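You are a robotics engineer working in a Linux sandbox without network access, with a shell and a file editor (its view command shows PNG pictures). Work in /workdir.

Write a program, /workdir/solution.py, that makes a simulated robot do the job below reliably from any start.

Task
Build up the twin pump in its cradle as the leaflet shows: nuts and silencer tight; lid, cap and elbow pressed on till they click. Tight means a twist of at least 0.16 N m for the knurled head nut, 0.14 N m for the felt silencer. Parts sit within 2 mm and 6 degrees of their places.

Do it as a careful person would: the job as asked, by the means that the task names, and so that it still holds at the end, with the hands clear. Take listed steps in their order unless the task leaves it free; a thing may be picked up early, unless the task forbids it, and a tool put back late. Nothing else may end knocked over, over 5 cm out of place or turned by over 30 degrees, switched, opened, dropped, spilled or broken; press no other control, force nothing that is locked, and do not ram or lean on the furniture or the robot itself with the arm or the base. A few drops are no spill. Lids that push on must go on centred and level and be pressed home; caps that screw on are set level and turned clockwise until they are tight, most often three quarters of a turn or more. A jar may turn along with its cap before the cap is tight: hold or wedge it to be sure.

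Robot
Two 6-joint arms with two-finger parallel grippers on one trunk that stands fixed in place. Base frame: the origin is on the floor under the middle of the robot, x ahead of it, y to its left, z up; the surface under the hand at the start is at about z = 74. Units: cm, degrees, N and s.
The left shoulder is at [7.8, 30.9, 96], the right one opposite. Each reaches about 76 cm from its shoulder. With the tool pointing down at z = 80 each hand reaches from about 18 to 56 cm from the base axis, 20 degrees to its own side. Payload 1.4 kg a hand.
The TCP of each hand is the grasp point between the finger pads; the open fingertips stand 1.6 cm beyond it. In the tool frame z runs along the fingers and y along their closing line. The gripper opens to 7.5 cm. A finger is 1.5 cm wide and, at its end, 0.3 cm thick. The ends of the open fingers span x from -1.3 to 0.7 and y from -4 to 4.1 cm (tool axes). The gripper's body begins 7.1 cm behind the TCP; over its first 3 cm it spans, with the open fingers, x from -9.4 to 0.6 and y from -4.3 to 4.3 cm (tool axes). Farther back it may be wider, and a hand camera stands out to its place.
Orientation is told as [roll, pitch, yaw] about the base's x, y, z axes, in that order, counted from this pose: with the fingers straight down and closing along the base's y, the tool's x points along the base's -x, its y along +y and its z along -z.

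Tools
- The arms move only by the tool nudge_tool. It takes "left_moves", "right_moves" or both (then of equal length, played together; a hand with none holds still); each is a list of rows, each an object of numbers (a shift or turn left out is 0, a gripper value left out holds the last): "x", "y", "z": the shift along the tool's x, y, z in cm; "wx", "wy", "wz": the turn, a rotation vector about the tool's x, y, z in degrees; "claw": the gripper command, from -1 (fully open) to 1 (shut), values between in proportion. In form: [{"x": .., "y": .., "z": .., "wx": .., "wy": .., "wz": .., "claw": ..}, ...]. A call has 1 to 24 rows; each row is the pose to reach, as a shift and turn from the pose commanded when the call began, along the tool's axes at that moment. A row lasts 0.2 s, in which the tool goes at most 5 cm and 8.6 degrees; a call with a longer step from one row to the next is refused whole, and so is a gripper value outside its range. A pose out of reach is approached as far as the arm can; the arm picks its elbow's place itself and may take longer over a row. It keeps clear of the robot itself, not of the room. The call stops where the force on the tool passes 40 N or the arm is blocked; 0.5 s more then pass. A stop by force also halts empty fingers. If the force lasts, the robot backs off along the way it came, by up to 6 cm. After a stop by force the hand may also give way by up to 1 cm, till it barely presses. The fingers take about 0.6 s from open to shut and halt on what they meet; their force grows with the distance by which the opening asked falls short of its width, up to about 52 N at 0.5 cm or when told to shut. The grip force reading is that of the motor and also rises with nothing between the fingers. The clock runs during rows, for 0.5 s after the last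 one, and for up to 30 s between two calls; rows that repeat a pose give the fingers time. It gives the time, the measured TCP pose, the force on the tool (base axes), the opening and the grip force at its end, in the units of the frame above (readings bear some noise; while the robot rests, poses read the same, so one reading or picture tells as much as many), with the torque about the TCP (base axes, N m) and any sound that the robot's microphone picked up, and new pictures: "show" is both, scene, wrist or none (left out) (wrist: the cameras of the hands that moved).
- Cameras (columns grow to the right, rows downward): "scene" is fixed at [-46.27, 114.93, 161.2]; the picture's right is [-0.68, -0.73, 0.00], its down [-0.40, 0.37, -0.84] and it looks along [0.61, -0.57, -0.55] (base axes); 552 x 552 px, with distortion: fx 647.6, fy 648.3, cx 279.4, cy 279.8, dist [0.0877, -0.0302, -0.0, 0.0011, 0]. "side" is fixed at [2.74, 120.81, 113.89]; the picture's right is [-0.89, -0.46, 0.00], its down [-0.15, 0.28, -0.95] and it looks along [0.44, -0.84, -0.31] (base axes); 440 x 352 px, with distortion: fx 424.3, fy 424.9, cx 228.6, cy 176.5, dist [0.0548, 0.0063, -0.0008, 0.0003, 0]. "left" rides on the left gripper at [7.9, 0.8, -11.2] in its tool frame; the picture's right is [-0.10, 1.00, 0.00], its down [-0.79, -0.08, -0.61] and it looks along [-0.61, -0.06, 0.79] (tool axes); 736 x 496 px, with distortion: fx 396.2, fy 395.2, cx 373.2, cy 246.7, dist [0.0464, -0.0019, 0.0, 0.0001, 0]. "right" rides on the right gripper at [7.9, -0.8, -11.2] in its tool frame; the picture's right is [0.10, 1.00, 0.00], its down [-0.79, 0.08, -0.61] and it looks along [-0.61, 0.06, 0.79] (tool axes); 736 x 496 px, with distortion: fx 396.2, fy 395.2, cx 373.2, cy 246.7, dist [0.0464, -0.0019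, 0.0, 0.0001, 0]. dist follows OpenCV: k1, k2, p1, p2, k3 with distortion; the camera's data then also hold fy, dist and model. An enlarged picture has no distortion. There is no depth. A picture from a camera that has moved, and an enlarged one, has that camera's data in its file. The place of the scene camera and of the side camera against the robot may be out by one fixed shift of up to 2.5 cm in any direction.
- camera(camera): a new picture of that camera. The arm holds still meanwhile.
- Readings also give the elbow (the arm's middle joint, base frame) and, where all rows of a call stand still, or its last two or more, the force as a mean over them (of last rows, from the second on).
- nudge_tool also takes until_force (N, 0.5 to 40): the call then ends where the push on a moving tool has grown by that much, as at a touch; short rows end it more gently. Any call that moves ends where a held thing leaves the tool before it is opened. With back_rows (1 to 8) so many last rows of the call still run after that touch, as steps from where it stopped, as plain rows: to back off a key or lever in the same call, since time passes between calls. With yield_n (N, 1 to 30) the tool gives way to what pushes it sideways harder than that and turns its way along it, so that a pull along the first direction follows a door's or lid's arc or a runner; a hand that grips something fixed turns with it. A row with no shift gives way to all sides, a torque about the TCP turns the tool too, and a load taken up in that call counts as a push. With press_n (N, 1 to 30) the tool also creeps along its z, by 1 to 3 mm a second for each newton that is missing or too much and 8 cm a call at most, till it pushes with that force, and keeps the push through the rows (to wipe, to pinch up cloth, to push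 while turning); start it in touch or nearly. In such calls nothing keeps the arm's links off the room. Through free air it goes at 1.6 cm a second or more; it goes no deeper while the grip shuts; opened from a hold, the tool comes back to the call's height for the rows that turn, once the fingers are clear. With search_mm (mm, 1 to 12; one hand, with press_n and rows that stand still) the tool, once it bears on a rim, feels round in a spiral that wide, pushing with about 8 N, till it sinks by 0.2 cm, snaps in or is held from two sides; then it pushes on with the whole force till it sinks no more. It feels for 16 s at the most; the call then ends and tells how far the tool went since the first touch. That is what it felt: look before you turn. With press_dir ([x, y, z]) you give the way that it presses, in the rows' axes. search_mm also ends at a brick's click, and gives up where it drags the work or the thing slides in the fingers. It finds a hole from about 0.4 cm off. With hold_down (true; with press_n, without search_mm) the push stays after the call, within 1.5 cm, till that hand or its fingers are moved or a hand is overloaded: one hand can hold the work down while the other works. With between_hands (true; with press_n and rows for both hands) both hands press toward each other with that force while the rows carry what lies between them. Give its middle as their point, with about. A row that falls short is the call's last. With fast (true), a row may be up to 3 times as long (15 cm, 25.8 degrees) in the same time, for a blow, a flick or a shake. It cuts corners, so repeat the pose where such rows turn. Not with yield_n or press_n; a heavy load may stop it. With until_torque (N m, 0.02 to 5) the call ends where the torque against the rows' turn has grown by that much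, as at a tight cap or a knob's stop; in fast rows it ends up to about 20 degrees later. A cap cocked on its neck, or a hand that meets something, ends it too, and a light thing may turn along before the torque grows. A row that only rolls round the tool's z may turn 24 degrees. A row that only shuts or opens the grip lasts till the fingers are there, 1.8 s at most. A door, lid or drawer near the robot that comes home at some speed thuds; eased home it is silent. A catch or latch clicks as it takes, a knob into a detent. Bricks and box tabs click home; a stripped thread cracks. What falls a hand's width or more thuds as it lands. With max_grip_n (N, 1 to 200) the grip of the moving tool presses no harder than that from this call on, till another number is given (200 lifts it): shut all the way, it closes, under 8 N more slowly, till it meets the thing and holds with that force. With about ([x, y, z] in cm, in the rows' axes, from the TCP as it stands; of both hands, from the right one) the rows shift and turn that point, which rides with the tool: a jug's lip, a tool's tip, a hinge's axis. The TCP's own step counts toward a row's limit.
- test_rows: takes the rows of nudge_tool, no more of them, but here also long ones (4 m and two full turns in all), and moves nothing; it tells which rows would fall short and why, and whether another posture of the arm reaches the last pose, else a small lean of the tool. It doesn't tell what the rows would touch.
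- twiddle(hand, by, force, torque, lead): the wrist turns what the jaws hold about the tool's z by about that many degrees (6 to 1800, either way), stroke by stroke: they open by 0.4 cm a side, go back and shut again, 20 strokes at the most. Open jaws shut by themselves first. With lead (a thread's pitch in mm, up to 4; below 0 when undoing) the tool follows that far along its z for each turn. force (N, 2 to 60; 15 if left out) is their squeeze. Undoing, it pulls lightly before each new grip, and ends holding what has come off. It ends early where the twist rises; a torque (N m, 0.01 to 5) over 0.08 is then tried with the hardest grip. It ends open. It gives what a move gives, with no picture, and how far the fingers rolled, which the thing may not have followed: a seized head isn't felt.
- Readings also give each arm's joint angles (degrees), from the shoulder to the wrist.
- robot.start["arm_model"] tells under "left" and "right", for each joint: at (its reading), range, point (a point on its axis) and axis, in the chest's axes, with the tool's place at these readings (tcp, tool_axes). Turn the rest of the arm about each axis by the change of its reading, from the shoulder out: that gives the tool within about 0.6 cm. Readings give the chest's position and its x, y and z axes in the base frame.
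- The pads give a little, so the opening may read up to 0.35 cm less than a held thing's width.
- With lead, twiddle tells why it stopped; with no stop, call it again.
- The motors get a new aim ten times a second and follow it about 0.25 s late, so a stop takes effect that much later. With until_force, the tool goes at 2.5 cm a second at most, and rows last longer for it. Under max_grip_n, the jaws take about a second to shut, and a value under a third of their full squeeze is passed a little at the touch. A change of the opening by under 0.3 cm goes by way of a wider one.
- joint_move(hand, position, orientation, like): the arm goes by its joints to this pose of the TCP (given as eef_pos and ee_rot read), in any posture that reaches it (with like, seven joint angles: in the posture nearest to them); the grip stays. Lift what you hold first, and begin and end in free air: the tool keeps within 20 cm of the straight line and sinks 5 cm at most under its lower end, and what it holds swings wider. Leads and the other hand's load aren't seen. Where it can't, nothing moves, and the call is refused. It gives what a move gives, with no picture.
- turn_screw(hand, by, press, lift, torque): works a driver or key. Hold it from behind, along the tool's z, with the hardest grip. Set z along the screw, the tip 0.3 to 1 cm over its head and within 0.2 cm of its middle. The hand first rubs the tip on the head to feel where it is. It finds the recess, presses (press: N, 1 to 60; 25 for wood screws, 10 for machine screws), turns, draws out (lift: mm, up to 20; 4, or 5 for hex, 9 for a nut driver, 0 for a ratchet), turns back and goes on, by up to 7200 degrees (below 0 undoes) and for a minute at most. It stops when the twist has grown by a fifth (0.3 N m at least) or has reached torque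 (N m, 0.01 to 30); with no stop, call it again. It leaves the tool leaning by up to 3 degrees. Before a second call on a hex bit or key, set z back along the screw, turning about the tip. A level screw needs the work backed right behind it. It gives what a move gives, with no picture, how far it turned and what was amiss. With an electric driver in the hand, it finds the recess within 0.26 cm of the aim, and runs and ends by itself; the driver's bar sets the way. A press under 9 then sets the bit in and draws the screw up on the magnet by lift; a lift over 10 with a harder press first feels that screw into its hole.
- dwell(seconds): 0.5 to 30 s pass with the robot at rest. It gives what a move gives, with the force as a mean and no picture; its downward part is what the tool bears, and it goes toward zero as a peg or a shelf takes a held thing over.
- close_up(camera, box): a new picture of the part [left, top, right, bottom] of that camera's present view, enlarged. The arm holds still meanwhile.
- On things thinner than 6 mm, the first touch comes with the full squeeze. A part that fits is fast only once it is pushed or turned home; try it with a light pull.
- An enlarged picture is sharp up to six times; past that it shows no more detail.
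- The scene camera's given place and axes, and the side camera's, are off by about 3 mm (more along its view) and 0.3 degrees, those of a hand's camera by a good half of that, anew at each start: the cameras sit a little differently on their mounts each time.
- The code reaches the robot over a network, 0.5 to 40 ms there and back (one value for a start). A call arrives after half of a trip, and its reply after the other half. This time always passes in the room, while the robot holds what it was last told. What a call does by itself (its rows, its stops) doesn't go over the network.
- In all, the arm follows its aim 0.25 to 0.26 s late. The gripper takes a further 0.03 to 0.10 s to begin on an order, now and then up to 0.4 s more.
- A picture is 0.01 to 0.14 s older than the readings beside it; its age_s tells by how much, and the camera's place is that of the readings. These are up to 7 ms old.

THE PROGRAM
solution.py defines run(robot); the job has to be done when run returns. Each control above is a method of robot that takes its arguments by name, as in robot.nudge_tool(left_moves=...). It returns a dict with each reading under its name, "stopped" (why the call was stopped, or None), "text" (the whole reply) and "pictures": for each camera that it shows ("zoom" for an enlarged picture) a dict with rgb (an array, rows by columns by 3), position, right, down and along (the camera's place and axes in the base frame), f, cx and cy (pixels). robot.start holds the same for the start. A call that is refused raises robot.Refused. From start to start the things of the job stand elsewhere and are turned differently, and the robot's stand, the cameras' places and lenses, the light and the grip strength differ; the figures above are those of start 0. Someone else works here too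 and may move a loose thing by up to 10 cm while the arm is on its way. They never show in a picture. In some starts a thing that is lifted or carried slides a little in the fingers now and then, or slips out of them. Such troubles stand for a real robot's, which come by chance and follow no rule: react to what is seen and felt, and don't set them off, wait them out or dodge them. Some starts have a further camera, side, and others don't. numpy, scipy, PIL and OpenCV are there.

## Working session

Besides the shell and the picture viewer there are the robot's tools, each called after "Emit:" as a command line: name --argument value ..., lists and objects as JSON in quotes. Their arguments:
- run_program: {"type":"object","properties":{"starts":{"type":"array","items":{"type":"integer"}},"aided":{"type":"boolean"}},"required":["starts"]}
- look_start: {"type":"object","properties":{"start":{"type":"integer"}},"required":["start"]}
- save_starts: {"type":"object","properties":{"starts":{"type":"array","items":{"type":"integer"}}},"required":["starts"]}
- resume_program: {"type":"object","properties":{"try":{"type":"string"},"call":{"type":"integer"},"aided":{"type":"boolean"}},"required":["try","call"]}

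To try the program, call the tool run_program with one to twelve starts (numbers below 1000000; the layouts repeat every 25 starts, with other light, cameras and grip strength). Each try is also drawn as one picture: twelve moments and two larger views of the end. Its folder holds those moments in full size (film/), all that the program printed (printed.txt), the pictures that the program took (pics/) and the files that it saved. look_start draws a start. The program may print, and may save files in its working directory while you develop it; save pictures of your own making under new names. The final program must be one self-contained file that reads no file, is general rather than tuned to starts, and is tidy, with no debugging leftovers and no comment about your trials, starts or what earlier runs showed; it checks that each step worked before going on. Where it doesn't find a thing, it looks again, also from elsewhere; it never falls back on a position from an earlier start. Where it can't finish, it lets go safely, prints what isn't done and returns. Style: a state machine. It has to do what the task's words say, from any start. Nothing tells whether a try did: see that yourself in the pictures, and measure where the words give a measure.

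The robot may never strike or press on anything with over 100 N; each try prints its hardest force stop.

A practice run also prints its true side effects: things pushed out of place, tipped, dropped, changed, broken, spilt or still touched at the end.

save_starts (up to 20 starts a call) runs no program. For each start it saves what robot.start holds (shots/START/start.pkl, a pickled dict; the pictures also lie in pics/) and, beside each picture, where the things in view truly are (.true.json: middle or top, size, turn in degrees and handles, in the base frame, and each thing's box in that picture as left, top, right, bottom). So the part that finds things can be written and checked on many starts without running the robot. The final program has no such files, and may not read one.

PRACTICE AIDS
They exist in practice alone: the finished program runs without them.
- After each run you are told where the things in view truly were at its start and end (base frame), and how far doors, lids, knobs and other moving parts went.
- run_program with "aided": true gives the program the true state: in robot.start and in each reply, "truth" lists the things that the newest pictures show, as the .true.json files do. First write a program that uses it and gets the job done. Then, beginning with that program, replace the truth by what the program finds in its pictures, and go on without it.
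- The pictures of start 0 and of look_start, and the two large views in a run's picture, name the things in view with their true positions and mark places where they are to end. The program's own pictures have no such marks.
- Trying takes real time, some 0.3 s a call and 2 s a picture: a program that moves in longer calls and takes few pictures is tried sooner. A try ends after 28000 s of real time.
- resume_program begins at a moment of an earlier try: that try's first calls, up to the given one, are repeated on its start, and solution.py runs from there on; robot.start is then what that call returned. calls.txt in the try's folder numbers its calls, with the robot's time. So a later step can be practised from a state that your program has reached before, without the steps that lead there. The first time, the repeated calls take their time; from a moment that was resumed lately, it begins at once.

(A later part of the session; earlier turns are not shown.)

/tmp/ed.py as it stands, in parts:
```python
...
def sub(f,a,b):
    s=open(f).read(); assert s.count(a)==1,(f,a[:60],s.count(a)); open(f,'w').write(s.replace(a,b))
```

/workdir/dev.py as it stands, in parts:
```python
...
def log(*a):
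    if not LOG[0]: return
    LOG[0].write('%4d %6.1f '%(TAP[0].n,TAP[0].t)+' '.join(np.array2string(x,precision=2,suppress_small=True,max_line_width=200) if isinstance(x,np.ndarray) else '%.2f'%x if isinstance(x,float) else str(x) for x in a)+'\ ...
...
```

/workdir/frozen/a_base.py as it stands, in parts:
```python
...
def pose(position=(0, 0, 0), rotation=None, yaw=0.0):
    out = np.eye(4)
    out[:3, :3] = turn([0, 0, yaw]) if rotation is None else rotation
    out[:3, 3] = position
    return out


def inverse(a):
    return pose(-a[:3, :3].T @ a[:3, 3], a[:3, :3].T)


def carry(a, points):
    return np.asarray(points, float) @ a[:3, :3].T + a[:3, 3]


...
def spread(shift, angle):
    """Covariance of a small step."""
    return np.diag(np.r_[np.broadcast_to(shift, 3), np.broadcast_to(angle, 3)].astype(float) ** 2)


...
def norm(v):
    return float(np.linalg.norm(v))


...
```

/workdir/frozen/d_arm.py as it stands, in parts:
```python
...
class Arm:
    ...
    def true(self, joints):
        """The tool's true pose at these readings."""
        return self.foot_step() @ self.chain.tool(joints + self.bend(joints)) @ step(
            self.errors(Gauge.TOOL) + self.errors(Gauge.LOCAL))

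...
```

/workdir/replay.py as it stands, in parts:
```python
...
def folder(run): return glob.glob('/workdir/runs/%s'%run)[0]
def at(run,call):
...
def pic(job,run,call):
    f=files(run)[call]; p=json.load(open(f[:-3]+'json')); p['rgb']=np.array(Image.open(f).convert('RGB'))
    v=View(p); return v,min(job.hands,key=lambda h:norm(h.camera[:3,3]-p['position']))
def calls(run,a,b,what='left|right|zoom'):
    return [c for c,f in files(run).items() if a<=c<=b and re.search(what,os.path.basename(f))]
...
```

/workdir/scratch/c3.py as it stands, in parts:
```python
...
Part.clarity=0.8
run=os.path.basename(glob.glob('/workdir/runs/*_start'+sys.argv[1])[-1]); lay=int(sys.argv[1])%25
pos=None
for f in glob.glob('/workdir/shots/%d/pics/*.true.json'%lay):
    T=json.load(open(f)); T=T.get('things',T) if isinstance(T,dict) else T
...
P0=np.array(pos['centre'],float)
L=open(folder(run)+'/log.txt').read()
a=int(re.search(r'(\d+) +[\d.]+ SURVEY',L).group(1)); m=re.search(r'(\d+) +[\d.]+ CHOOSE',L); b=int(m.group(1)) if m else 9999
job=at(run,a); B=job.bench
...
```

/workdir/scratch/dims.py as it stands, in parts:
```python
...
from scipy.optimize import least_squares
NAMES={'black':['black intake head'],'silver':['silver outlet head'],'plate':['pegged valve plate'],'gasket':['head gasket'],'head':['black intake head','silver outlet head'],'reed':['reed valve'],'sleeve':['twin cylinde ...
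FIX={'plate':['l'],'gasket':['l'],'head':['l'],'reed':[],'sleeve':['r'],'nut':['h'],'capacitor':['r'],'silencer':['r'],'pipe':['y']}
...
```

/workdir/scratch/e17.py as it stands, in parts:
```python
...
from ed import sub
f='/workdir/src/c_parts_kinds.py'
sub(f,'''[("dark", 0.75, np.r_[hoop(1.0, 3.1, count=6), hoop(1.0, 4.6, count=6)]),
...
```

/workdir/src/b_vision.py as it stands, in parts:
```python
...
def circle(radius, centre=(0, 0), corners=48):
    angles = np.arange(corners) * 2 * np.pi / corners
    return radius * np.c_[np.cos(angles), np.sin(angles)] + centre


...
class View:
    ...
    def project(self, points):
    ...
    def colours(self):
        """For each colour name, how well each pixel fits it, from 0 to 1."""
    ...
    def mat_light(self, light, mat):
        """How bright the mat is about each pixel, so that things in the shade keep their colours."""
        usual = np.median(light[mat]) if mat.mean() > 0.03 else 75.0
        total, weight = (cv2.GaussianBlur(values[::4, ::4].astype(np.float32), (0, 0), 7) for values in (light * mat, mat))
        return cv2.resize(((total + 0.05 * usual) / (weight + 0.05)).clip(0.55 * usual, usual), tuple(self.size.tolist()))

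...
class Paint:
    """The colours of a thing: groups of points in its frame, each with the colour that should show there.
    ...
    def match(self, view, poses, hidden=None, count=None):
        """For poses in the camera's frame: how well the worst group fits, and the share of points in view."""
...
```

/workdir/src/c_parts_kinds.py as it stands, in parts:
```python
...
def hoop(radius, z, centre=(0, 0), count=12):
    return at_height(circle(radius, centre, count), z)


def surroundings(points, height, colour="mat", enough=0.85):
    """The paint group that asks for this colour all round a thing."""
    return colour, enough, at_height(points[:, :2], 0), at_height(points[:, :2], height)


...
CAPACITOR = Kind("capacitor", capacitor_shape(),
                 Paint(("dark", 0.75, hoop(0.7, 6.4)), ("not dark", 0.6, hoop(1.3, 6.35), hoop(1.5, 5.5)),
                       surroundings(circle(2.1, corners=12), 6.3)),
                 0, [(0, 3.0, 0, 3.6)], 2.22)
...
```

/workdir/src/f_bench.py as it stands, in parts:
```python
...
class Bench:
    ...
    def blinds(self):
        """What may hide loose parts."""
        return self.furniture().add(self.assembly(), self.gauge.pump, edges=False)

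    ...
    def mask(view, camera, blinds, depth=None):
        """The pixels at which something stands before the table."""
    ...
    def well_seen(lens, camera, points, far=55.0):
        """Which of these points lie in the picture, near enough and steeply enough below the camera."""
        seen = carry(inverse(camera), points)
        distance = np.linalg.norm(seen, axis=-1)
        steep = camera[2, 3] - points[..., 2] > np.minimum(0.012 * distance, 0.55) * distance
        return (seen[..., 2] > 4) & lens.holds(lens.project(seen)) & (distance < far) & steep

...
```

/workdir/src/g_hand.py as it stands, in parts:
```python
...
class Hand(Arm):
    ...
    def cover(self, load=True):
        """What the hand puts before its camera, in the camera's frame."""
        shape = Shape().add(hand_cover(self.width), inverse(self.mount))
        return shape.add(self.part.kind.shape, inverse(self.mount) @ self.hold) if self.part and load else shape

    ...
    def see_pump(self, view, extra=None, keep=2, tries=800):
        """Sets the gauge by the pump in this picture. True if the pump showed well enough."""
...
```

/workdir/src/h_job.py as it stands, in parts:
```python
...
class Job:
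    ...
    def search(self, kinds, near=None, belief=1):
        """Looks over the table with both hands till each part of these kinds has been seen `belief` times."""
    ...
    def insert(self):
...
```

View /workdir/tmp.png

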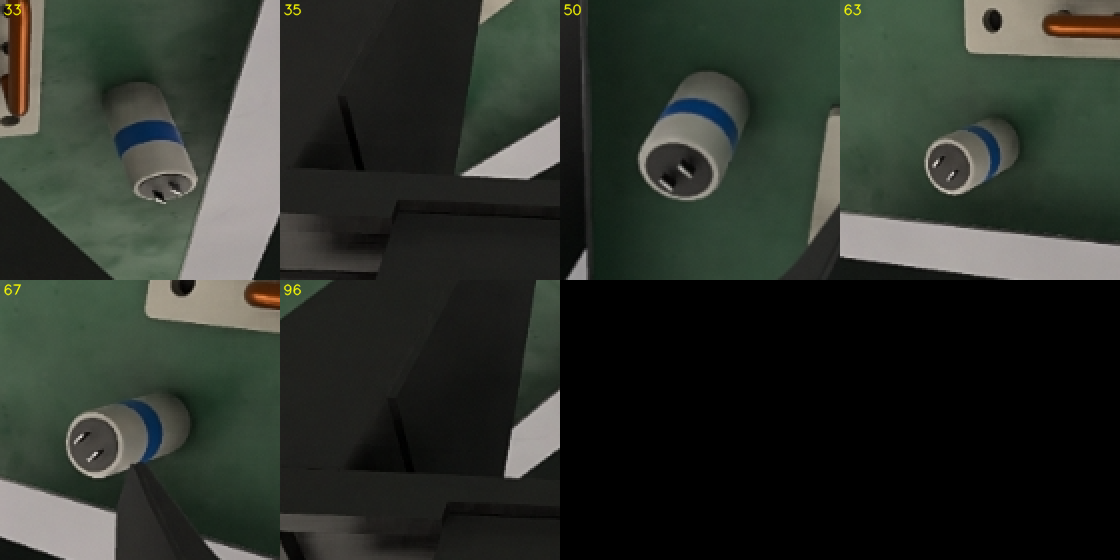

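```bash
cd /workdir && cat > scratch/c4.py <<'E'
"""collects true capacitor sightings: view, camera, fitted pose"""
from replay import *
out=[]
for st in sys.argv[1:]:
    run=os.path.basename(glob.glob('/workdir/runs/*_start'+st)[-1]); lay=int(st)%25
    pos=None
    for f in glob.glob('/workdir/shots/%d/pics/*.true.json'%lay):
        T=json.load(open(f)); T=T.get('things',T) if isinstance(T,dict) else T
        for t in T:
            if t['name']=='twin pump capacitor': pos=t
    if not pos: print(st,'no truth'); continue
    P0=np.array(pos['centre'],float)
    L=open(folder(run)+'/log.txt').read()
    a=int(re.search(r'(\d+) +[\d.]+ SURVEY',L).group(1)); m=re.search(r'(\d+) +[\d.]+ CHOOSE',L); b=int(m.group(1)) if m else 9999
    job=at(run,a); B=job.bench
    for c in calls(run,a+1,b):
        j=at(run,c); v,h0=pic(j,run,c); h=job.hands[j.hands.index(h0)]; h.joints,h.aim,h.width=h0.joints,h0.aim,h0.width
        if not B.well_seen(v,h.camera,P0[None]+[0,0,3])[0]: continue
        h.see_pump(v)
        f=Fit(v,CAPACITOR.shape,inverse(h.camera)@pose([*P0[:2],TABLE]),spread([.8,.8,.12],[.5,.5,.1]),h.cover()).run(3,1000)
        if f.score<0.55 or f.count<60: continue
        hidden=B.mask(v,h.camera,B.blinds().add(h.cover(),h.camera))
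        r,g,bl=cv2.split(cv2.GaussianBlur(v.rgb.astype(np.float32),(0,0),.9)); light=(r+g+bl)/3+6; lev=light/v.mat_light(light,v.colours()['mat']>.6)
        def val(m,pts):
            p=np.rint(v.project(carry(f.pose,pts)).clip(0,v.size-1)).astype(int); return m[p[:,1],p[:,0]]
        m,sh=CAPACITOR.paint.match(v,f.pose[None],hidden)
        gs=[Paint((n,e,*s)).match(v,f.pose[None],hidden)[0][0] for n,s,e in CAPACITOR.paint.groups]
        print(st,c,'d %.0f score %.2f match %.2f shown %.2f'%(norm(f.pose[:3,3]),f.score,m[0],sh[0]),np.round(gs,2),'top',np.percentile(val(lev,hoop(.75,6.4)),[25,50,75]).round(2),'rim %.2f'%np.median(val(lev,hoop(1.32,6.35))),'blue %.2f'%val(v.colours()['blue'],hoop(1.5,3.6)).mean(),flush=True)
E
(./py scratch/c4.py 153 158 160 165 170 173 175 176 177 > /tmp/a.txt &  ./py scratch/c4.py 178 179 180 181 182 183 184 185 190 > /tmp/b.txt; wait); cat /tmp/a.txt /tmp/b.txt
```

```text
153 41 d 51 score 0.92 match 0.99 shown 1.00 [1.   1.   0.99] top [0.45 0.46 0.49] rim 2.13 blue 0.42
153 43 d 48 score 0.92 match 1.00 shown 1.00 [1. 1. 1.] top [0.41 0.44 0.46] rim 2.06 blue 0.42
153 51 d 49 score 0.92 match 1.00 shown 0.58 [1. 1. 1.] top [0.46 0.47 0.49] rim 1.94 blue 0.31
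158 36 d 48 score 0.92 match 0.99 shown 0.83 [1.   0.99 1.  ] top [0.44 0.48 0.52] rim 1.68 blue 0.45
158 43 d 36 score 0.91 match 0.85 shown 1.00 [0.99 1.   0.85] top [0.48 0.5  0.54] rim 2.26 blue 0.44
158 73 d 48 score 0.96 match 0.99 shown 0.25 [0.99 1.   1.  ] top [0.49 0.56 0.67] rim 1.80 blue 0.27
158 81 d 41 score 0.91 match 1.00 shown 0.75 [1. 1. 1.] top [0.41 0.43 0.44] rim 1.91 blue 0.38
158 87 d 56 score 0.92 match 1.00 shown 1.00 [1. 1. 1.] top [0.43 0.45 0.54] rim 1.74 blue 0.28
160 40 d 48 score 0.92 match 1.00 shown 1.00 [1. 1. 1.] top [0.45 0.45 0.51] rim 1.93 blue 0.35
160 50 d 42 score 0.94 match 1.00 shown 0.42 [1. 1. 1.] top [0.44 0.45 0.46] rim 1.51 blue 0.43
165 42 d 40 score 0.89 match 1.00 shown 1.00 [1. 1. 1.] top [0.47 0.48 0.49] rim 1.87 blue 0.42
165 46 d 30 score 0.89 match 0.99 shown 1.00 [0.99 1.   1.  ] top [0.45 0.46 0.49] rim 2.21 blue 0.33
165 48 d 55 score 0.91 match 0.99 shown 0.00 [0.99 0.99 1.  ] top [0.46 0.49 0.58] rim 1.78 blue 0.42
165 66 d 40 score 0.89 match 1.00 shown 1.00 [1. 1. 1.] top [0.46 0.48 0.49] rim 1.92 blue 0.42
165 68 d 43 score 0.91 match 1.00 shown 1.00 [1. 1. 1.] top [0.46 0.49 0.53] rim 1.63 blue 0.42
165 70 d 30 score 0.89 match 1.00 shown 0.67 [1. 1. 1.] top [0.46 0.47 0.52] rim 2.29 blue 0.42
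170 50 d 41 score 0.95 match 0.70 shown 1.00 [0.7 1.  1. ] top [1.05 1.1  1.25] rim 2.62 blue 0.35
170 63 d 50 score 0.94 match 0.54 shown 1.00 [0.54 1.   1.  ] top [1.05 1.11 1.23] rim 2.13 blue 0.32
170 67 d 41 score 0.94 match 0.50 shown 0.58 [0.5 1.  1. ] top [1.09 1.16 1.24] rim 2.18 blue 0.38
173 41 d 39 score 0.89 match 1.00 shown 1.00 [1. 1. 1.] top [0.44 0.46 0.57] rim 2.17 blue 0.42
173 48 d 45 score 0.92 match 0.99 shown 0.00 [0.99 0.99 0.99] top [0.46 0.46 0.47] rim 0.47 blue 0.36
173 55 d 47 score 0.93 match 1.00 shown 1.00 [1. 1. 1.] top [0.47 0.5  0.61] rim 1.69 blue 0.45
175 38 d 52 score 0.93 match 1.00 shown 1.00 [1. 1. 1.] top [0.44 0.45 0.47] rim 1.70 blue 0.49
175 44 d 40 score 0.93 match 1.00 shown 1.00 [1. 1. 1.] top [0.45 0.46 0.48] rim 1.96 blue 0.42
175 54 d 40 score 0.91 match 1.00 shown 1.00 [1. 1. 1.] top [0.44 0.46 0.46] rim 2.21 blue 0.43
176 40 d 36 score 0.92 match 1.00 shown 0.92 [1. 1. 1.] top [0.51 0.51 0.53] rim 2.35 blue 0.30
176 46 d 41 score 0.90 match 0.99 shown 1.00 [0.99 1.   0.99] top [0.47 0.47 0.56] rim 1.84 blue 0.37
176 51 d 48 score 0.89 match 0.99 shown 0.00 [0.99 1.   1.  ] top [0.54 1.01 1.23] rim 1.58 blue 0.42
177 41 d 56 score 0.94 match 0.99 shown 1.00 [1.   0.99 1.  ] top [0.35 0.4  0.41] rim 1.64 blue 0.46
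177 47 d 49 score 0.93 match 1.00 shown 1.00 [1. 1. 1.] top [0.41 0.42 0.44] rim 1.79 blue 0.36
177 66 d 48 score 0.93 match 1.00 shown 1.00 [1. 1. 1.] top [0.4  0.42 0.44] rim 2.04 blue 0.35
178 40 d 50 score 0.92 match 0.99 shown 1.00 [1.   1.   0.99] top [0.44 0.47 0.49] rim 1.92 blue 0.42
178 45 d 47 score 0.91 match 1.00 shown 1.00 [1. 1. 1.] top [0.39 0.43 0.47] rim 2.02 blue 0.46
178 47 d 48 score 0.92 match 0.99 shown 0.75 [0.99 1.   1.  ] top [0.44 0.45 0.46] rim 1.86 blue 0.36
179 42 d 45 score 0.93 match 0.99 shown 1.00 [0.99 1.   1.  ] top [0.59 0.63 0.67] rim 2.13 blue 0.17
179 46 d 42 score 0.88 match 0.99 shown 0.00 [0.99 1.   1.  ] top [0.52 0.61 0.61] rim 1.01 blue 0.17
179 48 d 44 score 0.92 match 0.76 shown 0.83 [1.   1.   0.76] top [0.51 0.63 0.66] rim 2.20 blue 0.37
179 50 d 51 score 0.90 match 1.00 shown 1.00 [1. 1. 1.] top [0.48 0.54 0.68] rim 1.55 blue 0.41
179 54 d 38 score 0.89 match 0.98 shown 0.67 [0.98 1.   1.  ] top [0.8  0.84 0.88] rim 2.07 blue 0.26
179 59 d 32 score 0.90 match 1.00 shown 1.00 [1. 1. 1.] top [0.45 0.47 0.48] rim 2.24 blue 0.41
180 48 d 33 score 0.91 match 1.00 shown 1.00 [1. 1. 1.] top [0.56 0.57 0.58] rim 2.35 blue 0.07
180 50 d 41 score 0.86 match 0.99 shown 1.00 [0.99 1.   1.  ] top [0.49 0.5  0.52] rim 1.92 blue 0.41
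180 60 d 44 score 0.88 match 1.00 shown 1.00 [1. 1. 1.] top [0.45 0.47 0.49] rim 1.91 blue 0.42
181 38 d 58 score 0.90 match 0.85 shown 1.00 [0.99 0.99 0.85] top [0.55 0.58 0.63] rim 1.64 blue 0.54
181 42 d 44 score 0.92 match 0.99 shown 1.00 [0.99 1.   0.99] top [0.67 0.72 0.78] rim 2.33 blue 0.30
181 44 d 41 score 0.91 match 0.99 shown 0.00 [0.99 1.   1.  ] top [0.59 0.62 0.63] rim 0.65 blue 0.18
181 52 d 39 score 0.92 match 0.75 shown 1.00 [1.   1.   0.75] top [0.45 0.49 0.51] rim 2.43 blue 0.46
181 54 d 46 score 0.93 match 1.00 shown 0.58 [1. 1. 1.] top [0.45 0.48 0.53] rim 1.84 blue 0.45
181 56 d 39 score 0.92 match 0.97 shown 1.00 [0.97 1.   1.  ] top [0.92 0.95 0.99] rim 2.20 blue 0.38
181 58 d 42 score 0.90 match 0.76 shown 0.50 [1.   1.   0.76] top [0.42 0.46 0.5 ] rim 2.33 blue 0.28
181 77 d 49 score 0.95 match 1.00 shown 1.00 [1. 1. 1.] top [0.46 0.47 0.54] rim 1.63 blue 0.42
181 79 d 37 score 0.91 match 0.76 shown 0.50 [1.   1.   0.76] top [0.42 0.45 0.48] rim 2.28 blue 0.33
182 45 d 45 score 0.92 match 1.00 shown 0.08 [1. 1. 1.] top [0.58 0.63 0.64] rim 0.73 blue 0.35
182 52 d 44 score 0.88 match 1.00 shown 1.00 [1. 1. 1.] top [0.52 0.54 0.58] rim 1.71 blue 0.39
182 54 d 54 score 0.93 match 0.99 shown 0.00 [0.99 1.   1.  ] top [0.44 0.45 0.57] rim 1.60 blue 0.42
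182 60 d 46 score 0.91 match 1.00 shown 1.00 [1. 1. 1.] top [0.42 0.43 0.47] rim 2.20 blue 0.34
183 34 d 48 score 0.92 match 0.99 shown 0.83 [1.   0.99 1.  ] top [0.43 0.47 0.57] rim 1.70 blue 0.50
183 49 d 42 score 0.92 match 0.98 shown 0.67 [1.   1.   0.98] top [0.44 0.45 0.48] rim 1.81 blue 0.42
183 68 d 56 score 0.92 match 1.00 shown 1.00 [1. 1. 1.] top [0.45 0.47 0.51] rim 1.71 blue 0.37
183 77 d 48 score 0.97 match 0.97 shown 0.17 [0.97 1.   1.  ] top [0.48 0.55 0.61] rim 1.72 blue 0.32
184 38 d 46 score 0.91 match 1.00 shown 0.83 [1. 1. 1.] top [0.41 0.43 0.44] rim 2.14 blue 0.33
184 46 d 40 score 0.92 match 1.00 shown 1.00 [1. 1. 1.] top [0.38 0.39 0.45] rim 1.88 blue 0.42
184 55 d 44 score 0.91 match 1.00 shown 1.00 [1. 1. 1.] top [0.4  0.42 0.54] rim 1.72 blue 0.42
184 66 d 51 score 0.86 match 0.99 shown 0.58 [0.99 1.   1.  ] top [0.5  0.53 0.78] rim 1.70 blue 0.36
184 75 d 33 score 0.90 match 1.00 shown 0.75 [1. 1. 1.] top [0.4  0.42 0.44] rim 2.21 blue 0.48
185 40 d 48 score 0.93 match 1.00 shown 1.00 [1. 1. 1.] top [0.46 0.47 0.57] rim 1.93 blue 0.39
185 51 d 49 score 0.94 match 1.00 shown 1.00 [1. 1. 1.] top [0.44 0.44 0.47] rim 1.91 blue 0.45
190 43 d 39 score 0.90 match 1.00 shown 1.00 [1. 1. 1.] top [0.42 0.44 0.45] rim 2.00 blue 0.42
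190 47 d 30 score 0.90 match 0.99 shown 1.00 [0.99 1.   1.  ] top [0.44 0.45 0.46] rim 2.22 blue 0.33
190 49 d 43 score 0.91 match 0.99 shown 1.00 [1.   0.99 1.  ] top [0.44 0.46 0.51] rim 1.71 blue 0.44
```

```bash
cd /workdir && cat tools/ed.py && ./py - <<'E'
import sys; sys.path.insert(0,'tools')
from ed import sub
sub('c_parts_kinds.py','''Paint(("dark", 0.75, hoop(0.7, 6.4)), ("not dark", 0.6, hoop(1.3, 6.35), hoop(1.5, 5.5)),
                       surroundings(circle(2.1, corners=12), 6.3)),''','''Paint(("plain", 0.8, hoop(0.7, 6.4)), ("blue", 0.15, hoop(1.5, 3.3), hoop(1.5, 3.9), hoop(1.75, 3.6)),
                       ("not paper", 0.6, hoop(0.7, 6.4)), ("not dark", 0.6, hoop(1.3, 6.35), hoop(1.5, 5.5)),
                       surroundings(circle(2.1, corners=12), 6.3, enough=0.7)),''')
E
(./py scratch/surv.py 0 153 158 160 165 170 173 175 176 177 > /tmp/a.txt &  ./py scratch/surv.py 0 178 179 180 181 182 183 184 185 190 > /tmp/b.txt; wait); cat /tmp/a.txt /tmp/b.txt
```

```text
import re
def sub(f,a,b):
    s=open(f).read(); assert s.count(a)==1,(f,a[:60],s.count(a)); open(f,'w').write(s.replace(a,b))
032_start153 13 done 13 lack1 [] lack2 [] extra [] min (0.72, 'elbow')
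032_start158 28 done 17 lack1 [] lack2 [] extra [] min (0.74, 'elbow')
032_start160 13 done None lack1 [] lack2 ['capacitor'] extra [] min (0.77, 'elbow')
032_start165 24 done 20 lack1 [] lack2 [] extra [] min (0.77, 'elbow')
032_start170 28 done None lack1 ['capacitor'] lack2 ['capacitor'] extra [] min (0.8, 'elbow')
032_start173 14 done None lack1 [] lack2 ['elbow'] extra [] min (0.74, 'sleeve')
033_start175 16 done 16 lack1 [] lack2 [] extra [] min (0.71, 'sleeve')
033_start176 16 done 16 lack1 [] lack2 [] extra [] min (0.72, 'elbow')
033_start177 16 done 16 lack1 [] lack2 [] extra [] min (0.79, 'elbow')
033_start178 15 done 15 lack1 [] lack2 [] extra [] min (0.83, 'sleeve')
033_start179 15 done 14 lack1 [] lack2 [] extra [] min (0.72, 'elbow')
033_start180 16 done 14 lack1 [] lack2 [] extra [] min (0.76, 'nut')
033_start181 28 done 22 lack1 [] lack2 [] extra [] min (0.74, 'elbow')
033_start182 15 done 15 lack1 [] lack2 [] extra [] min (0.72, 'elbow')
033_start183 28 done 28 lack1 [] lack2 [] extra [('nut', 1, 0.61)] min (0.61, 'nut')
033_start184 23 done 22 lack1 [] lack2 [] extra [] min (0.78, 'elbow')
033_start185 13 done 13 lack1 [] lack2 [] extra [('capacitor', 2, 0.92), ('capacitor', 1, 0.65)] min (0.65, 'capacitor')
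033_start190 14 done 14 lack1 [] lack2 [] extra [] min (0.79, 'elbow')Traceback (most recent call last):
  File "<stdin>", line 3, in <module>
  File "/workdir/tools/ed.py", line 3, in sub
    s=open(f).read(); assert s.count(a)==1,(f,a[:60],s.count(a)); open(f,'w').write(s.replace(a,b))
      ~~~~^^^
FileNotFoundError: [Errno 2] No such file or directory: 'c_parts_kinds.py'
```

```bash
cd /workdir && cat src/g_hand.py | head -c 29900
```

```text
# ---------------------------------------------------------------- looking and handling

class Trouble(Exception):
    """A step did not go as planned."""


def withdrawn(tools, straight, rise):
    """Tool poses lifted by `rise`: straight up for the first stretch, then also back along the fingers."""
    back = UP - tools[..., :3, 2]
    lifted = np.array(tools)
    lifted[..., :3, 3] += min(rise, straight) * UP + max(rise - straight, 0) * back / back[..., 2:]
    return lifted


class Hand(Arm):
    """An arm at work on the bench."""

    CLEAR = 8.5
    RAKE_WIDTH, RAKE_PUSH, SCREW_PUSH = 1.0, 6.0, 3.0
    FIRM, TIGHT = 0.37, 0.48
    RAKES = np.array([leaning(sway, tilt) @ turn([0, 0, roll]) for sway in (-40, -15, 0, 15, 40)
                      for tilt in (-20, 0, 15, 30, 40, 45, 50, 55, 60, 64) for roll in (-90, -65, -45, -28, 0, 28, 45, 65, 90)])
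    TRUNK_RAKES = np.array([leaning(sway, tilt) @ turn([0, 0, roll]) for sway in (-30, -10, 10, 30)
                            for tilt in (-45, -37, -32) for roll in (-90, -60, -10, 10, 60, 90)])

    def __init__(self, robot, side, bench):
        super().__init__(robot, side, bench.gauge)
        self.bench, self.other = bench, None
        self.lens = View(robot.start["pictures"][side])
        self.part = self.grasp = self.hold = self.first_hold = None
        self.random = np.random.default_rng(0)

    # -- getting about

    def bulk(self):
        """The room that this arm takes up."""
        centres = np.r_[carry(self.tool, hand_balls(self.side, self.width)[0]), self.chain.forward(self.joints)[0][2:]]
        shape = Shape().solid((centres[:, None] + 4.5 * np.r_[np.eye(3), -np.eye(3)]).reshape(-1, 3))
        return shape.prism(circle(7, self.chain.foot[:2], 8), 86, 125)

    def obstacles(self):
        return self.bench.obstacles().add(self.other.bulk())

    def travel(self, joints, width=None):
        """Goes to a posture by a clear way. The fingers first go to `width`, where nothing is in their way."""
        obstacles = self.obstacles()
        if width is not None and abs(width - self.width) > 0.2:
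            if min(Space(self, obstacles, each).gaps(self.joints[None])[0] for each in np.linspace(self.width, width, 4)) < 0.5:
                self.back_off()
            self.grip(width)
        load = carry(self.hold, self.part.kind.bulk) if self.part else None
        path = Space(self, obstacles, self.width, load).route(self.joints, joints)
        if path is None:
            raise Trouble("no clear way")
        if not self.follow(path, 3.0 if self.part else 4.0):
            raise Trouble("the arm was stopped on its way")
        if self.astray:
            self.regain()

    def slide(self, goal, pace=1.5, **options):
        if not self.glide(goal, pace, **options):
            raise Trouble("the hand met something")

    def park(self):
        sign = self.chain.sign
        joints = self.joints_for(pose([22, -52 * sign, 102], leaning(-50 * sign, 5)))
        if np.abs(joints - self.joints).max() > 8:
            self.travel(joints)

    def rate(self, tools, width, obstacles, straight, rise, need, spare=2.0):
        """The cost of working at each of these poses and of leaving it upward; infinite if that can't be done."""
        costs, space = np.zeros(len(tools)), Space(self, obstacles, width)
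        heights = np.linspace(0, rise, int(rise / 2.2) + 2)
        postures = [self.joints_for(withdrawn(tools, straight, height)) for height in heights]
        slack = np.min([self.slack(joints) for joints in postures], 0)
        costs += np.where(slack > spare, 0.1 * np.maximum(12 - slack, 0) + 0.003 * np.abs(postures[0][:, 5]), np.inf)
        narrowest = np.full(len(tools), 1.2)
        for joints in postures:
            alive = np.flatnonzero(np.isfinite(costs) & (narrowest > need))
            if len(alive):
                narrowest[alive] = np.minimum(narrowest[alive], space.gaps(joints[alive], 1.2, graze=2.0))
                if need < 0:
                    costs[alive[space.own_gaps(joints[alive], 1.2) < -0.12]] = np.inf
        return np.where(narrowest > need, costs + 2 * (1.2 - narrowest) + 12 * np.maximum(0.05 - narrowest, 0), np.inf)

    def pick_costs(self, kind, grasp, poses, obstacles):
        """For each pose of a part, the cost of the best way to reach it with this grasp, and that way."""
        ways = poses[:, None] @ kind.alike(np.eye(4))
        tools = grasp.tool(ways.reshape(-1, 4, 4))
        costs = self.rate(tools, grasp.wide, obstacles, 1.5, self.CLEAR, self.bench.margin)
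        if len(poses) == 1 and np.isfinite(costs.min()):
            eyes = (withdrawn(tools, 1.5, self.CLEAR) @ self.mount)[:, :3, 3]
            marks = carry(poses[0], hoop(0.7 * kind.radius, 0.7 * kind.height, count=4))
            costs += 6 * np.mean([obstacles.hides(mark, eyes) for mark in marks], 0) ** 2
        costs = costs.reshape(len(poses), -1)
        return costs.min(1), ways[np.arange(len(poses)), costs.argmin(1)]

    def hook(self, part, shift, obstacles, shunned):
        """The best way to set a fingertip behind an edge of a part to rake it along, and its cost.

        Ways like the `shunned` ones cost more.
        """
        kind, ahead, level = part.kind, unit(shift), part.level
        rotations = np.r_[turn([0, 0, heading(part.place - self.chain.foot)]) @ self.RAKES, self.TRUNK_RAKES]
        points, fingers = finger_ends(self.RAKE_WIDTH) @ rotations.transpose(0, 2, 1), rotations[:, :, 2]
        lows = points[..., 2].min(1)

        def section(dip):
            """What of the fingers lies within `dip` of their lowest point: its middle, and its outline about that."""
            under = np.where(points[..., 2:] < lows[:, None, None] + dip, points, np.nan)
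            middles = np.c_[(np.nanmax(under, 1) + np.nanmin(under, 1))[:, :2] / 2, lows + dip]
            return middles, np.nan_to_num((under - middles[:, None]) * [1, 1, 0])

        fronts = [middles @ ahead + (outlines @ ahead).max(1) for middles, outlines in map(section, (0.1, 0.6))]
        slopes = np.degrees(np.arctan2(0.5, fronts[1] - fronts[0]))
        tilts = np.degrees(np.arccos(-fingers[:, 2]))
        costs = 0.02 * tilts + 0.12 * np.maximum(35 - slopes, 0) + 0.003 * (1 + unit(fingers * [1, 1, 0]) @ ahead) * tilts ** 2
        for hook in shunned:
            costs += 3 * (Rotation.from_matrix(hook.tool(level)[:3, :3].T @ rotations).magnitude() < 0.35)
        dips = [min(0.6, kind.rim - 0.1)]
        middles, outlines = section(dips[0])
        behind = kind.extent(-ahead @ level[:3, :3], (outlines @ level[:3, :3])[..., :2]).max(1) + 0.15
        places, totals = [level[:3, 3] - behind[:, None] * ahead + kind.rim * UP - middles], [costs]
        for x, y, radius in kind.holes:
            dips.append(min(0.6 * radius, 0.6))
            middles, outlines = section(dips[-1])
            places.append(carry(level, [x, y, kind.rim]) - middles)
            totals.append(np.where(np.linalg.norm(outlines, axis=2).max(1) < radius, costs + (1 if radius > 0.4 else 4), np.inf))
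        tools = np.tile(np.eye(4), (len(places) * len(rotations), 1, 1))
        tools[:, :3, :3], tools[:, :3, 3] = np.tile(rotations, (len(places), 1, 1)), np.concatenate(places)
        totals = np.concatenate(totals)
        for share, rise in ((0, self.CLEAR), (1, self.CLEAR), (0.5, 1.0)):
            totals[totals > 14] = np.inf
            alive = np.flatnonzero(np.isfinite(totals))
            if not len(alive):
                return np.inf, None
            totals[alive] += self.rate(pose(share * shift) @ tools[alive], self.RAKE_WIDTH, obstacles, 1.5, rise,
                                       1.6 * self.bench.margin) / 3
        best = np.argmin(totals)
        edge, way = divmod(best, len(rotations))
        return totals[best], Grasp(inverse(tools[best]) @ level, self.RAKE_WIDTH, round(tilts[way]), dips[edge], 0.0)

    def outlooks(self, count=200):
        """Random postures high over the table."""
        draws = self.random.uniform([20, -80, 90, -10, -115], [62, 80, 112, 55, 115], (8 * count, 5))
        joints = self.joints_for(np.array([
            pose(self.chain.foot * [1, 1, 0] + far * level_dir(swing) + z * UP, leaning(swing, tilt) @ turn([0, 0, roll]))
            for far, swing, z, tilt, roll in draws]))
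        joints = joints[self.slack(joints) > 6]
        gaps, heights = Space(self, self.obstacles(), self.OPEN).room(joints, 4.0)
        return joints[(gaps > 3.5) & (heights > 12)][:count]

    def sees(self, joints, points, blinds, far=52.0):
        """For each posture, how steeply the camera sees each point; 0 where it doesn't see it well."""
        cover, values = self.cover(), []
        for camera in self.true(joints) @ self.mount:
            seen = carry(inverse(camera), points)
            good = Bench.well_seen(self.lens, camera, points, far) & self.lens.holds(self.lens.project(seen), 35)
            good[good] = ~cover.hides(np.zeros(3), seen[good], 0.5) & ~blinds.hides(camera[:3, 3], points[good], 0.8)
            values.append(good * ((camera[2, 3] - points[:, 2]) / np.linalg.norm(seen, axis=1)) ** 2)
        return np.array(values)

    # -- looking

    def cover(self, load=True):
        """What the hand puts before its camera, in the camera's frame."""
        shape = Shape().add(hand_cover(self.width), inverse(self.mount))
        return shape.add(self.part.kind.shape, inverse(self.mount) @ self.hold) if self.part and load else shape

    def zoom(self, points, sharpness=55.0):
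        return self.close_up(self.lens, carry(inverse(self.camera), points), sharpness)

    def find_mount(self):
        """Finds how the camera sits on the hand, from the fingers at two openings."""
        doubt = adjoint(self.mount) @ spread(0.12, 0.25) @ adjoint(self.mount).T
        for width in (2.6, self.OPEN):
            self.grip(width, 3)
            fit = Fit(self.picture(), finger_shape(self.side, self.width), inverse(self.mount), doubt).run(2, 500)
            if fit.score > 0.4:
                self.mount, doubt = inverse(fit.pose), fit.left

    def sight(self, view, shape, where, own, cover, on_pump=False, keep=2, tries=800):
        """Fits a shape that should stand at `where`, give or take `own` and what the gauge leaves open."""
        rows = -adjoint(inverse(where) @ self.tool) @ self.sensitivity(self.links)
        if on_pump:
            rows[:, Gauge.PUMP] = adjoint(inverse(where) @ self.gauge.pump)
        doubt = rows @ self.gauge.doubt @ rows.T + own
        return Fit(view, shape, inverse(self.camera) @ where, doubt, cover).run(keep, tries), rows

    def trust(self, fit, rows):
        self.gauge.learn(rows, fit.doubt, fit.offset, fit.left)

    def see_pump(self, view, extra=None, keep=2, tries=800):
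        """Sets the gauge by the pump in this picture. True if the pump showed well enough."""
        cover = self.cover()
        if extra:
            cover.add(extra.kind.shape, inverse(self.camera) @ self.gauge.pump @ extra.pose)
        fit, rows = self.sight(view, self.bench.assembly(), self.gauge.pump, spread(0.01, 0.05), cover, True, keep, tries)
        if fit.score > 0.55 and fit.count > 90:
            self.trust(fit, rows)
            return True
        return False

    def coloured(self, view, kind, fit, blinds, groups):
        """Tells whether a fitted part shows in the colours of its kind, or in the first few of them."""
        hidden = self.bench.mask(view, self.camera, blinds.add(self.cover(), self.camera))
        return kind.paint.match(view, fit.pose[None], hidden, groups)[0][0] > 0.6

    def look_around(self, kinds):
        """Brings what is known of the table up to date with a new picture, and returns the picture."""
        view = self.picture()
        self.see_pump(view)
        self.bench.note_leaflet(view, self.camera, self.cover())
        self.bench.scan(view, self.camera, self.cover(), kinds)
        return view

    def see_part(self, part, doubt):
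        """Measures a loose part anew from close by. True if it is there, False if not, None if too much of it is hidden."""
        kind = part.kind
        view = self.zoom(carry(part.pose, kind.hull * [1 + 2 * doubt / kind.radius, 1 + 2 * doubt / kind.radius, 1]))
        cover = self.cover().add(self.bench.obstacles(part), inverse(self.camera))
        own = spread([doubt, doubt, 0.04], [kind.LEAN, kind.LEAN, 8 * doubt if kind.period else 0.1])
        fit, rows = self.sight(view, kind.shape, part.level, own, cover)
        in_sight, in_all = (len(Fit(view, kind.shape, fit.guess, own, each).visible(fit.guess)[0]) for each in (cover, None))
        if fit.count < 25 or in_sight < 0.35 * in_all and fit.score < 0.7:
            return None
        groups = 0 if fit.score > 0.65 and doubt < 0.3 else 1 if fit.score > 0.8 and fit.count > 50 else None
        if fit.score < 0.55 or not self.coloured(view, kind, fit, self.bench.blinds(), groups):
            return False
        self.trust(fit, rows)
        part.pose, part.rank, part.belief = self.camera @ fit.pose, fit.score, Part.SURE
        return True

    def see_seated(self, part, sharpness=40.0):
        """Measures how a part sits on the pump, near where it should. True if it shows there."""
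        kind = part.kind
        view = self.zoom(carry(self.gauge.pump @ part.pose, kind.hull * max(2.6 / kind.radius, 1)), sharpness)
        self.see_pump(view, part)
        cover = self.cover().add(self.bench.assembly(), inverse(self.camera) @ self.gauge.pump)
        doubt = spread([0.08, 0.08, 0.3], [1.5, 1.5, 2.0 if kind.period else 0.1])
        fit, _ = self.sight(view, kind.shape, self.gauge.pump @ part.pose, doubt, cover, True)
        if fit.score < 0.55 or fit.count < 25 or not self.coloured(view, kind, fit, Shape(), 1):
            return False
        part.pose = inverse(self.gauge.pump) @ self.camera @ fit.pose
        return True

    @property
    def holds(self):
        return self.part is not None and abs(self.width - self.grasp.width + 0.15) < 0.45

    def feel_hold(self):
        if not self.holds:
            raise Trouble("the %s is not in the fingers" % self.part.kind.name)

    def see_hold(self, view):
        """Measures how the part lies in the fingers. Raises Trouble if it isn't there."""
        kind, cover = self.part.kind, self.cover(load=False).add(self.bench.assembly(), inverse(self.camera) @ self.gauge.pump)
        self.feel_hold()
        lever = adjoint(inverse(self.first_hold) @ pose([0, 0, 1.0]))

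        def fitted(shift, swing, tries):
            doubt = lever @ spread([shift, 0.04, shift], [0.8, swing, 0.8]) @ lever.T
            return Fit(view, kind.shape, inverse(self.mount) @ self.first_hold, doubt, cover).run(2, tries)
        fit = fitted(0.1, 1.5, 300)
        if fit.score < 0.78:
            slid = fitted(0.6, 10.0, 1500)
            if slid.score > max(fit.score + 0.08, 0.65) and slid.count > 0.75 * fit.count:
                fit = slid
        if fit.score < 0.45:
            raise Trouble("the %s doesn't show in the fingers" % kind.name)
        self.hold = self.mount @ fit.pose
        if norm(fit.offset[:3]) > 0.3 or norm(fit.offset[3:]) > 4:
            self.first_hold = self.hold

    @property
    def askew(self):
        """Whether the held part has turned, or slid aside or too deep into the fingers."""
        slid = step_of(inverse(self.grasp.hold) @ self.hold)
        return norm(slid[3:]) > 10 or norm(slid[:2]) > 0.9 or slid[2] > 0.45

    @property
    def barely_holds(self):
        return (inverse(self.grasp.hold) @ self.hold)[2, 3] < -max(0.5 * self.grasp.depth, 0.3)

    # -- handling loose parts

    def pick(self, part, grasp):
        """From above a part that has just been measured, takes it and lifts it clear."""
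        straight = 1.5 if part.rest else 0.5
        self.slide(withdrawn(grasp.tool(part.pose), straight, min(grasp.depth + 0.8, 4.0)), 2.0)
        if self.see_part(part, 0.2) is False:
            raise Trouble("the %s is no longer there" % part.kind.name)
        self.slide(withdrawn(grasp.tool(part.pose), straight, 0.5), 1.0)
        self.seize(part, grasp, part.pose)
        self.bench.loose.remove(part)
        self.leave(straight, self.CLEAR, 1.5)
        self.see_hold(self.zoom(carry(self.tool @ self.hold, part.kind.hull + np.sign(part.kind.hull - 0.1))))

    def seize(self, part, grasp, where):
        """With the fingers about a part, brings them to their place and shuts them."""
        goal, nip = grasp.tool(where), (0, 0, 1.0)
        self.settle(shifted(goal, 0.3 * UP), nip, 0.08, 0.2, 1.5, 4)
        self.settle(goal, nip, 0.1, 0.08, 1.5, 3)
        if (self.tool - goal)[2, 3] > 0.15:
            self.sink((self.tool - goal)[2, 3], np.zeros(6))
        self.grip(grasp.width + 0.5)
        hold = grasp.aside @ inverse(self.tool) @ where
        self.grip(0.0)
        if abs(self.width - grasp.width + 0.15) > 0.4:
            self.grip(grasp.wide)
            raise Trouble("the fingers missed the %s" % part.kind.name)
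        hold[1, :] = grasp.hold[1, :]
        self.hold = self.first_hold = pose(hold[:3, 3], Rotation.from_matrix(hold[:3, :3]).as_matrix())
        self.part, self.grasp = part, Grasp(self.hold, grasp.width, grasp.tilt, grasp.depth)

    def right(self):
        """Goes over to the held part's upright frame, if it was taken as it lay fallen over."""
        kind = self.part.kind
        if kind is not kind.upright:
            self.part.kind, self.grasp = kind.upright, kind.righted(self.grasp)
            self.hold, self.first_hold = self.hold @ kind.lie, self.first_hold @ kind.lie

    def as_held(self, share=1.0):
        """The grasp that the hand has now, allowing for this share of the part's turn in the fingers."""
        turned = turn(share * turn_of(self.hold[:3, :3] @ self.grasp.hold[:3, :3].T))
        hold = pose(self.hold[:3, 3], turned @ self.grasp.hold[:3, :3])
        hold = hold @ pose(UP * min(carry(inverse(hold) @ self.hold, self.part.kind.hull)[:, 2].min(), 0))
        return Grasp(hold, self.grasp.width, self.grasp.tilt, self.grasp.depth)

    def leave(self, straight, rise, pace=2.0):
        """Lifts the hand clear."""
        tool = self.tool
        bend = withdrawn(tool, straight, min(straight, rise))
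        self.follow(self.eased(np.r_[between(tool, bend), between(bend, withdrawn(tool, straight, rise))]), pace)

    def back_off(self):
        """Takes the hand up out of whatever it was at; empty fingers open first."""
        self.relax()
        if self.part is None:
            self.grip(min(max(self.width + 1.2, 2.5), self.OPEN), 2)
        tool = self.tool
        over_pump = self.gauge.pump_origin is not None and norm((tool - self.gauge.pump)[:2, 3]) < 12.5
        rise = (BED + 25 if over_pump else TABLE + self.CLEAR + 2) - tool[2, 3]
        if rise > 0.5:
            self.leave(20 if over_pump else 1.5, rise, 1.2)

    def lift_off(self, part):
        """Lifts the open fingers straight up from a part on the pump, till they are above it and above the studs."""
        top = BED + max(part.place[2] + part.kind.height, 18.3)
        self.leave(20, top + 2.2 - carry(self.tool, self.TIPS)[2], 1.3)

    def has_room(self, tools, width, *without):
        """Tells whether the hand can still come down to these poses, by what is known now."""
        obstacles = self.bench.obstacles(*without)
        return np.isfinite(self.rate(np.array(tools), width, obstacles, 1.5, self.CLEAR, self.bench.margin - 0.2, 0.5)).all()

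    def put(self, where, kinds, share=1.0):
        """Sets the held part down on the table, after a look for parts of these kinds in its way."""
        part = self.part
        self.travel(self.joints_for(withdrawn(self.as_held(share).tool(where), 1.5, self.CLEAR)))
        with contextlib.suppress(Trouble):
            self.see_hold(self.look_around(kinds))
        self.feel_hold()
        goal = self.as_held(share).tool(where)
        if not self.has_room([goal], self.grasp.wide) or any(Part(part.kind, where).clashes(each) for each in self.bench.loose):
            raise Trouble("the %s can't be set down here" % part.kind.name)
        self.slide(withdrawn(goal, 1.5, 1.5), 2.0)
        self.feel_hold()
        self.settle(shifted(goal, 0.6 * UP), self.hold[:3, 3], 0.3, 0.2, 0.8, 4)
        self.touch_down(goal)
        self.bear(-2.0 * UP, self.hold[:3, 3])
        self.relax()
        part.pose, part.rest = self.tool @ self.hold, 0.0
        part.pose = part.level
        self.bench.loose.append(part)
        for width in (max(self.width + 0.25, self.grasp.width + 0.15), self.grasp.loose + 0.2, self.grasp.wide):
            self.grip(width, 2)
        self.part = None
        self.leave(1.5, self.CLEAR)

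    def drag(self, part, hook, shift):
        """From above a part, sets a fingertip behind one of its edges and rakes it in for as long as it follows."""
        self.slide(withdrawn(hook.tool(part.pose), 1.5, 2.0), 2.0)
        self.see_part(part, 0.2)
        goal, ahead, stride = hook.tool(part.pose), unit(shift), 0.15 + 2 * hook.depth
        self.settle(shifted(goal, (hook.depth + 0.35) * UP), self.TIPS, 0.08, 0.2, 2.5, 6)
        self.touch_down(goal)
        self.bear(-self.RAKE_PUSH / 2 * UP, self.TIPS)
        start, origin, touch = self.tool, part.place, carry(inverse(hook.hold), self.TIPS)
        seen = True
        for gone in np.arange(stride, norm(shift) + 0.8 + stride, stride):
            before = carry(self.tool, self.TIPS)
            pulled = self.glide(shifted(start, gone * ahead), 0.5, push=self.RAKE_PUSH)
            tips = carry(self.tool, self.TIPS)
            part.pose = shifted(part.pose, 0.8 * (tips - before) * [1, 1, 0])
            seen_before, seen = seen, self.see_part(part, 0.5)
            if not (pulled and (seen or seen_before)) or (part.place - origin) @ ahead > norm(shift) - 0.3:
                break
            if seen and (tips - carry(part.pose, touch)) @ ahead > stride:
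                break
        self.relax()
        self.leave(1.5, self.CLEAR)

    def sink(self, depth, owed):
        """Aims the tool lower by `depth`, and makes up what is `owed` sideways and in turn. Returns how far it sank.

        What the move leaves open is written back to `owed`.
        """
        before, point = self.tool, self.hold[:3, 3] if self.part else (0, 0, 1.5)
        owed[2] = -depth
        change = self.best_change(owed, point, np.array([0.05, 0.05, 0.08, 0.8, 0.8, 0.6]))
        owed -= self.rates(point) @ change
        way, lag = np.sign(change), self.aim - self.joints
        self.send(self.short_rows([self.aim + change + np.where(way * lag < 0.15, self.leads(way) - lag, 0)]))
        return (carry(before, point) - carry(self.tool, point))[2]

    def touch_down(self, goal):
        """Lowers the tool in short steps till it rests on something near this pose."""
        short, owed = 0.0, np.zeros(6)
        for _ in range(12):
            height = (self.tool - goal)[2, 3]
            depth = np.clip(0.6 * height, 0.15, 0.4)
            short = max(short + depth - self.sink(depth, owed) - 0.03, 0)
            if short > 0.2 and height < 0.6 or short > 0.6 or height < -0.7:
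                return

    # -- fitting

    def line_up(self, seat, height):
        """Brings the held part exactly over its seat, by pictures of both."""
        kind = self.part.kind
        for _ in range(4):
            spot = self.gauge.pump @ seat
            self.settle(shifted(spot, height * UP) @ inverse(self.hold), self.hold[:3, 3], 0.05, 0.15, 0.8, 6)
            before = inverse(self.gauge.pump) @ self.tool @ self.hold
            view = self.zoom(np.r_[carry(self.tool @ self.hold, kind.hull), carry(spot, kind.hull)], 42.0)
            self.see_hold(view)
            if self.askew:
                raise Trouble("the %s lies askew in the fingers" % kind.name)
            if not (self.see_pump(view) or self.see_pump(self.picture())):
                raise Trouble("the pump doesn't show under the %s" % kind.name)
            after = inverse(self.gauge.pump) @ self.tool @ self.hold
            if np.linalg.norm(carry(after, kind.bulk[[0, -1]]) - carry(before, kind.bulk[[0, -1]]), axis=1).max() < 0.2:
                break
        self.settle(shifted(self.gauge.pump @ seat, height * UP) @ inverse(self.hold), self.hold[:3, 3], 0.05, 0.2, 0.8, 5)

    def over(self, seat):
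        """How high the held part is over its seat."""
        return (self.tool @ self.hold - self.gauge.pump @ seat)[2, 3]

    def enter(self, seat, depth, limit):
        """Lowers the held part till it is `depth` over its seat, clicks, or withstands a push of `limit` newtons."""
        clicks, short, force, owed = self.clicks, 0.0, 0.0, np.zeros(6)
        for _ in range(60):
            height, lead = self.over(seat), self.part.kind.lead
            if height <= depth or force >= limit or self.clicks > clicks:
                break
            if short < 0.35:
                down = min(0.25 if height > lead - 0.4 else 0.6, max(height - max(depth, 0), 0) + 0.2)
                if height > lead + 0.05:
                    owed = self.miss(self.gauge.pump @ seat @ inverse(self.hold), self.hold[:3, 3])
                sank = max(self.sink(down, owed), 0)
                short = max(short + (down - sank) * (0.5 if self.over(seat) > lead + 0.3 else 1) - 0.05, 0)
            else:
                force = max(force + 2.0, 5.0)
                self.bear(-force * UP, self.hold[:3, 3])
                if height - self.over(seat) > 0.3 and self.over(seat) > 0.6:
                    self.relax()
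                    short = force = 0.0
            self.feel_hold()
        self.relax()

    # -- screwing

    def free_to_turn(self, hold, width, poses, obstacles):
        """For each pose of a part that is held so, whether the hand can stand there with ease."""
        tools = poses @ inverse(hold)
        return (self.rate(tools, width, obstacles, 20, 1.0, 0.1) < 3.2) & (self.joints_for(tools)[:, 2] > Chain.BEND + 28)

    def stroke_plan(self, kind, spot, obstacles):
        """The grasp that turns a part farthest at this spot, and the yaws at which a stroke begins and ends."""
        yaws = heading(spot[:3, 3] - self.chain.foot) + np.arange(130, -131, -5.0)
        poses, best = upright_poses(spot[None, :3, 3], yaws, spot[2, 3]), (0, None, 0, 0)
        for grasp in kind.grasps((13, 8, 20, 28)):
            free = self.free_to_turn(grasp.hold, grasp.wide, poses, obstacles)
            for first, last in np.flatnonzero(np.diff(np.r_[False, free, False])).reshape(-1, 2):
                if last - first > best[0] + 3:
                    best = last - first, grasp, yaws[first], yaws[last - 1]
        if best[0] < 8:
            raise Trouble("no room to turn the %s" % kind.name)
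        return best[1:]

    def yaw_at(self, spot, hold):
        """The yaw of a part held so, counted on from the arm's heading without a jump."""
        ahead = heading(spot[:3, 3] - self.chain.foot)
        return ahead + wrap(yaw_of(self.tool @ hold) - ahead)

    def swing(self, spot, hold, yaw, pace, **options):
        """Turns the hand about the upright line through the spot. False if it was stopped."""
        now = self.yaw_at(spot, hold)
        poses = upright_poses(spot[None, :3, 3], np.linspace(now, yaw, int(abs(yaw - now) / 3) + 2)[1:], spot[2, 3])
        return self.follow(self.joints_for(poses @ inverse(hold)), pace, fast=pace > 4, **options)

    @property
    def twist(self):
        """The clockwise torque that the hand puts on what it holds, friction included."""
        return self.reply[self.side + "_ft_torque"][2]

    def wind(self, spot, hold, end, pace):
        """One clockwise stroke as far as the yaw `end`. True if the part has become tight on the way.

        The twist that counts as tight leaves room for the friction that the reading includes.
        """
        if self.swing(spot, hold, end, pace, push=self.SCREW_PUSH, until_torque=0.25) and self.twist < self.FIRM:
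            return False
        stride, firm = 4.0, 0
        for _ in range(14):
            yaw = self.yaw_at(spot, hold)
            if yaw < end - 9 or self.chain.slack(self.aim) < -1.4:
                break
            self.swing(spot, hold, yaw - stride, 3.0, push=self.SCREW_PUSH)
            stride, firm = np.clip(yaw - self.yaw_at(spot, hold) + 1.5, 4.0, 6.0), firm + (self.twist > self.FIRM)
            if self.twist > self.TIGHT or firm > 5:
                return True
        return False
```

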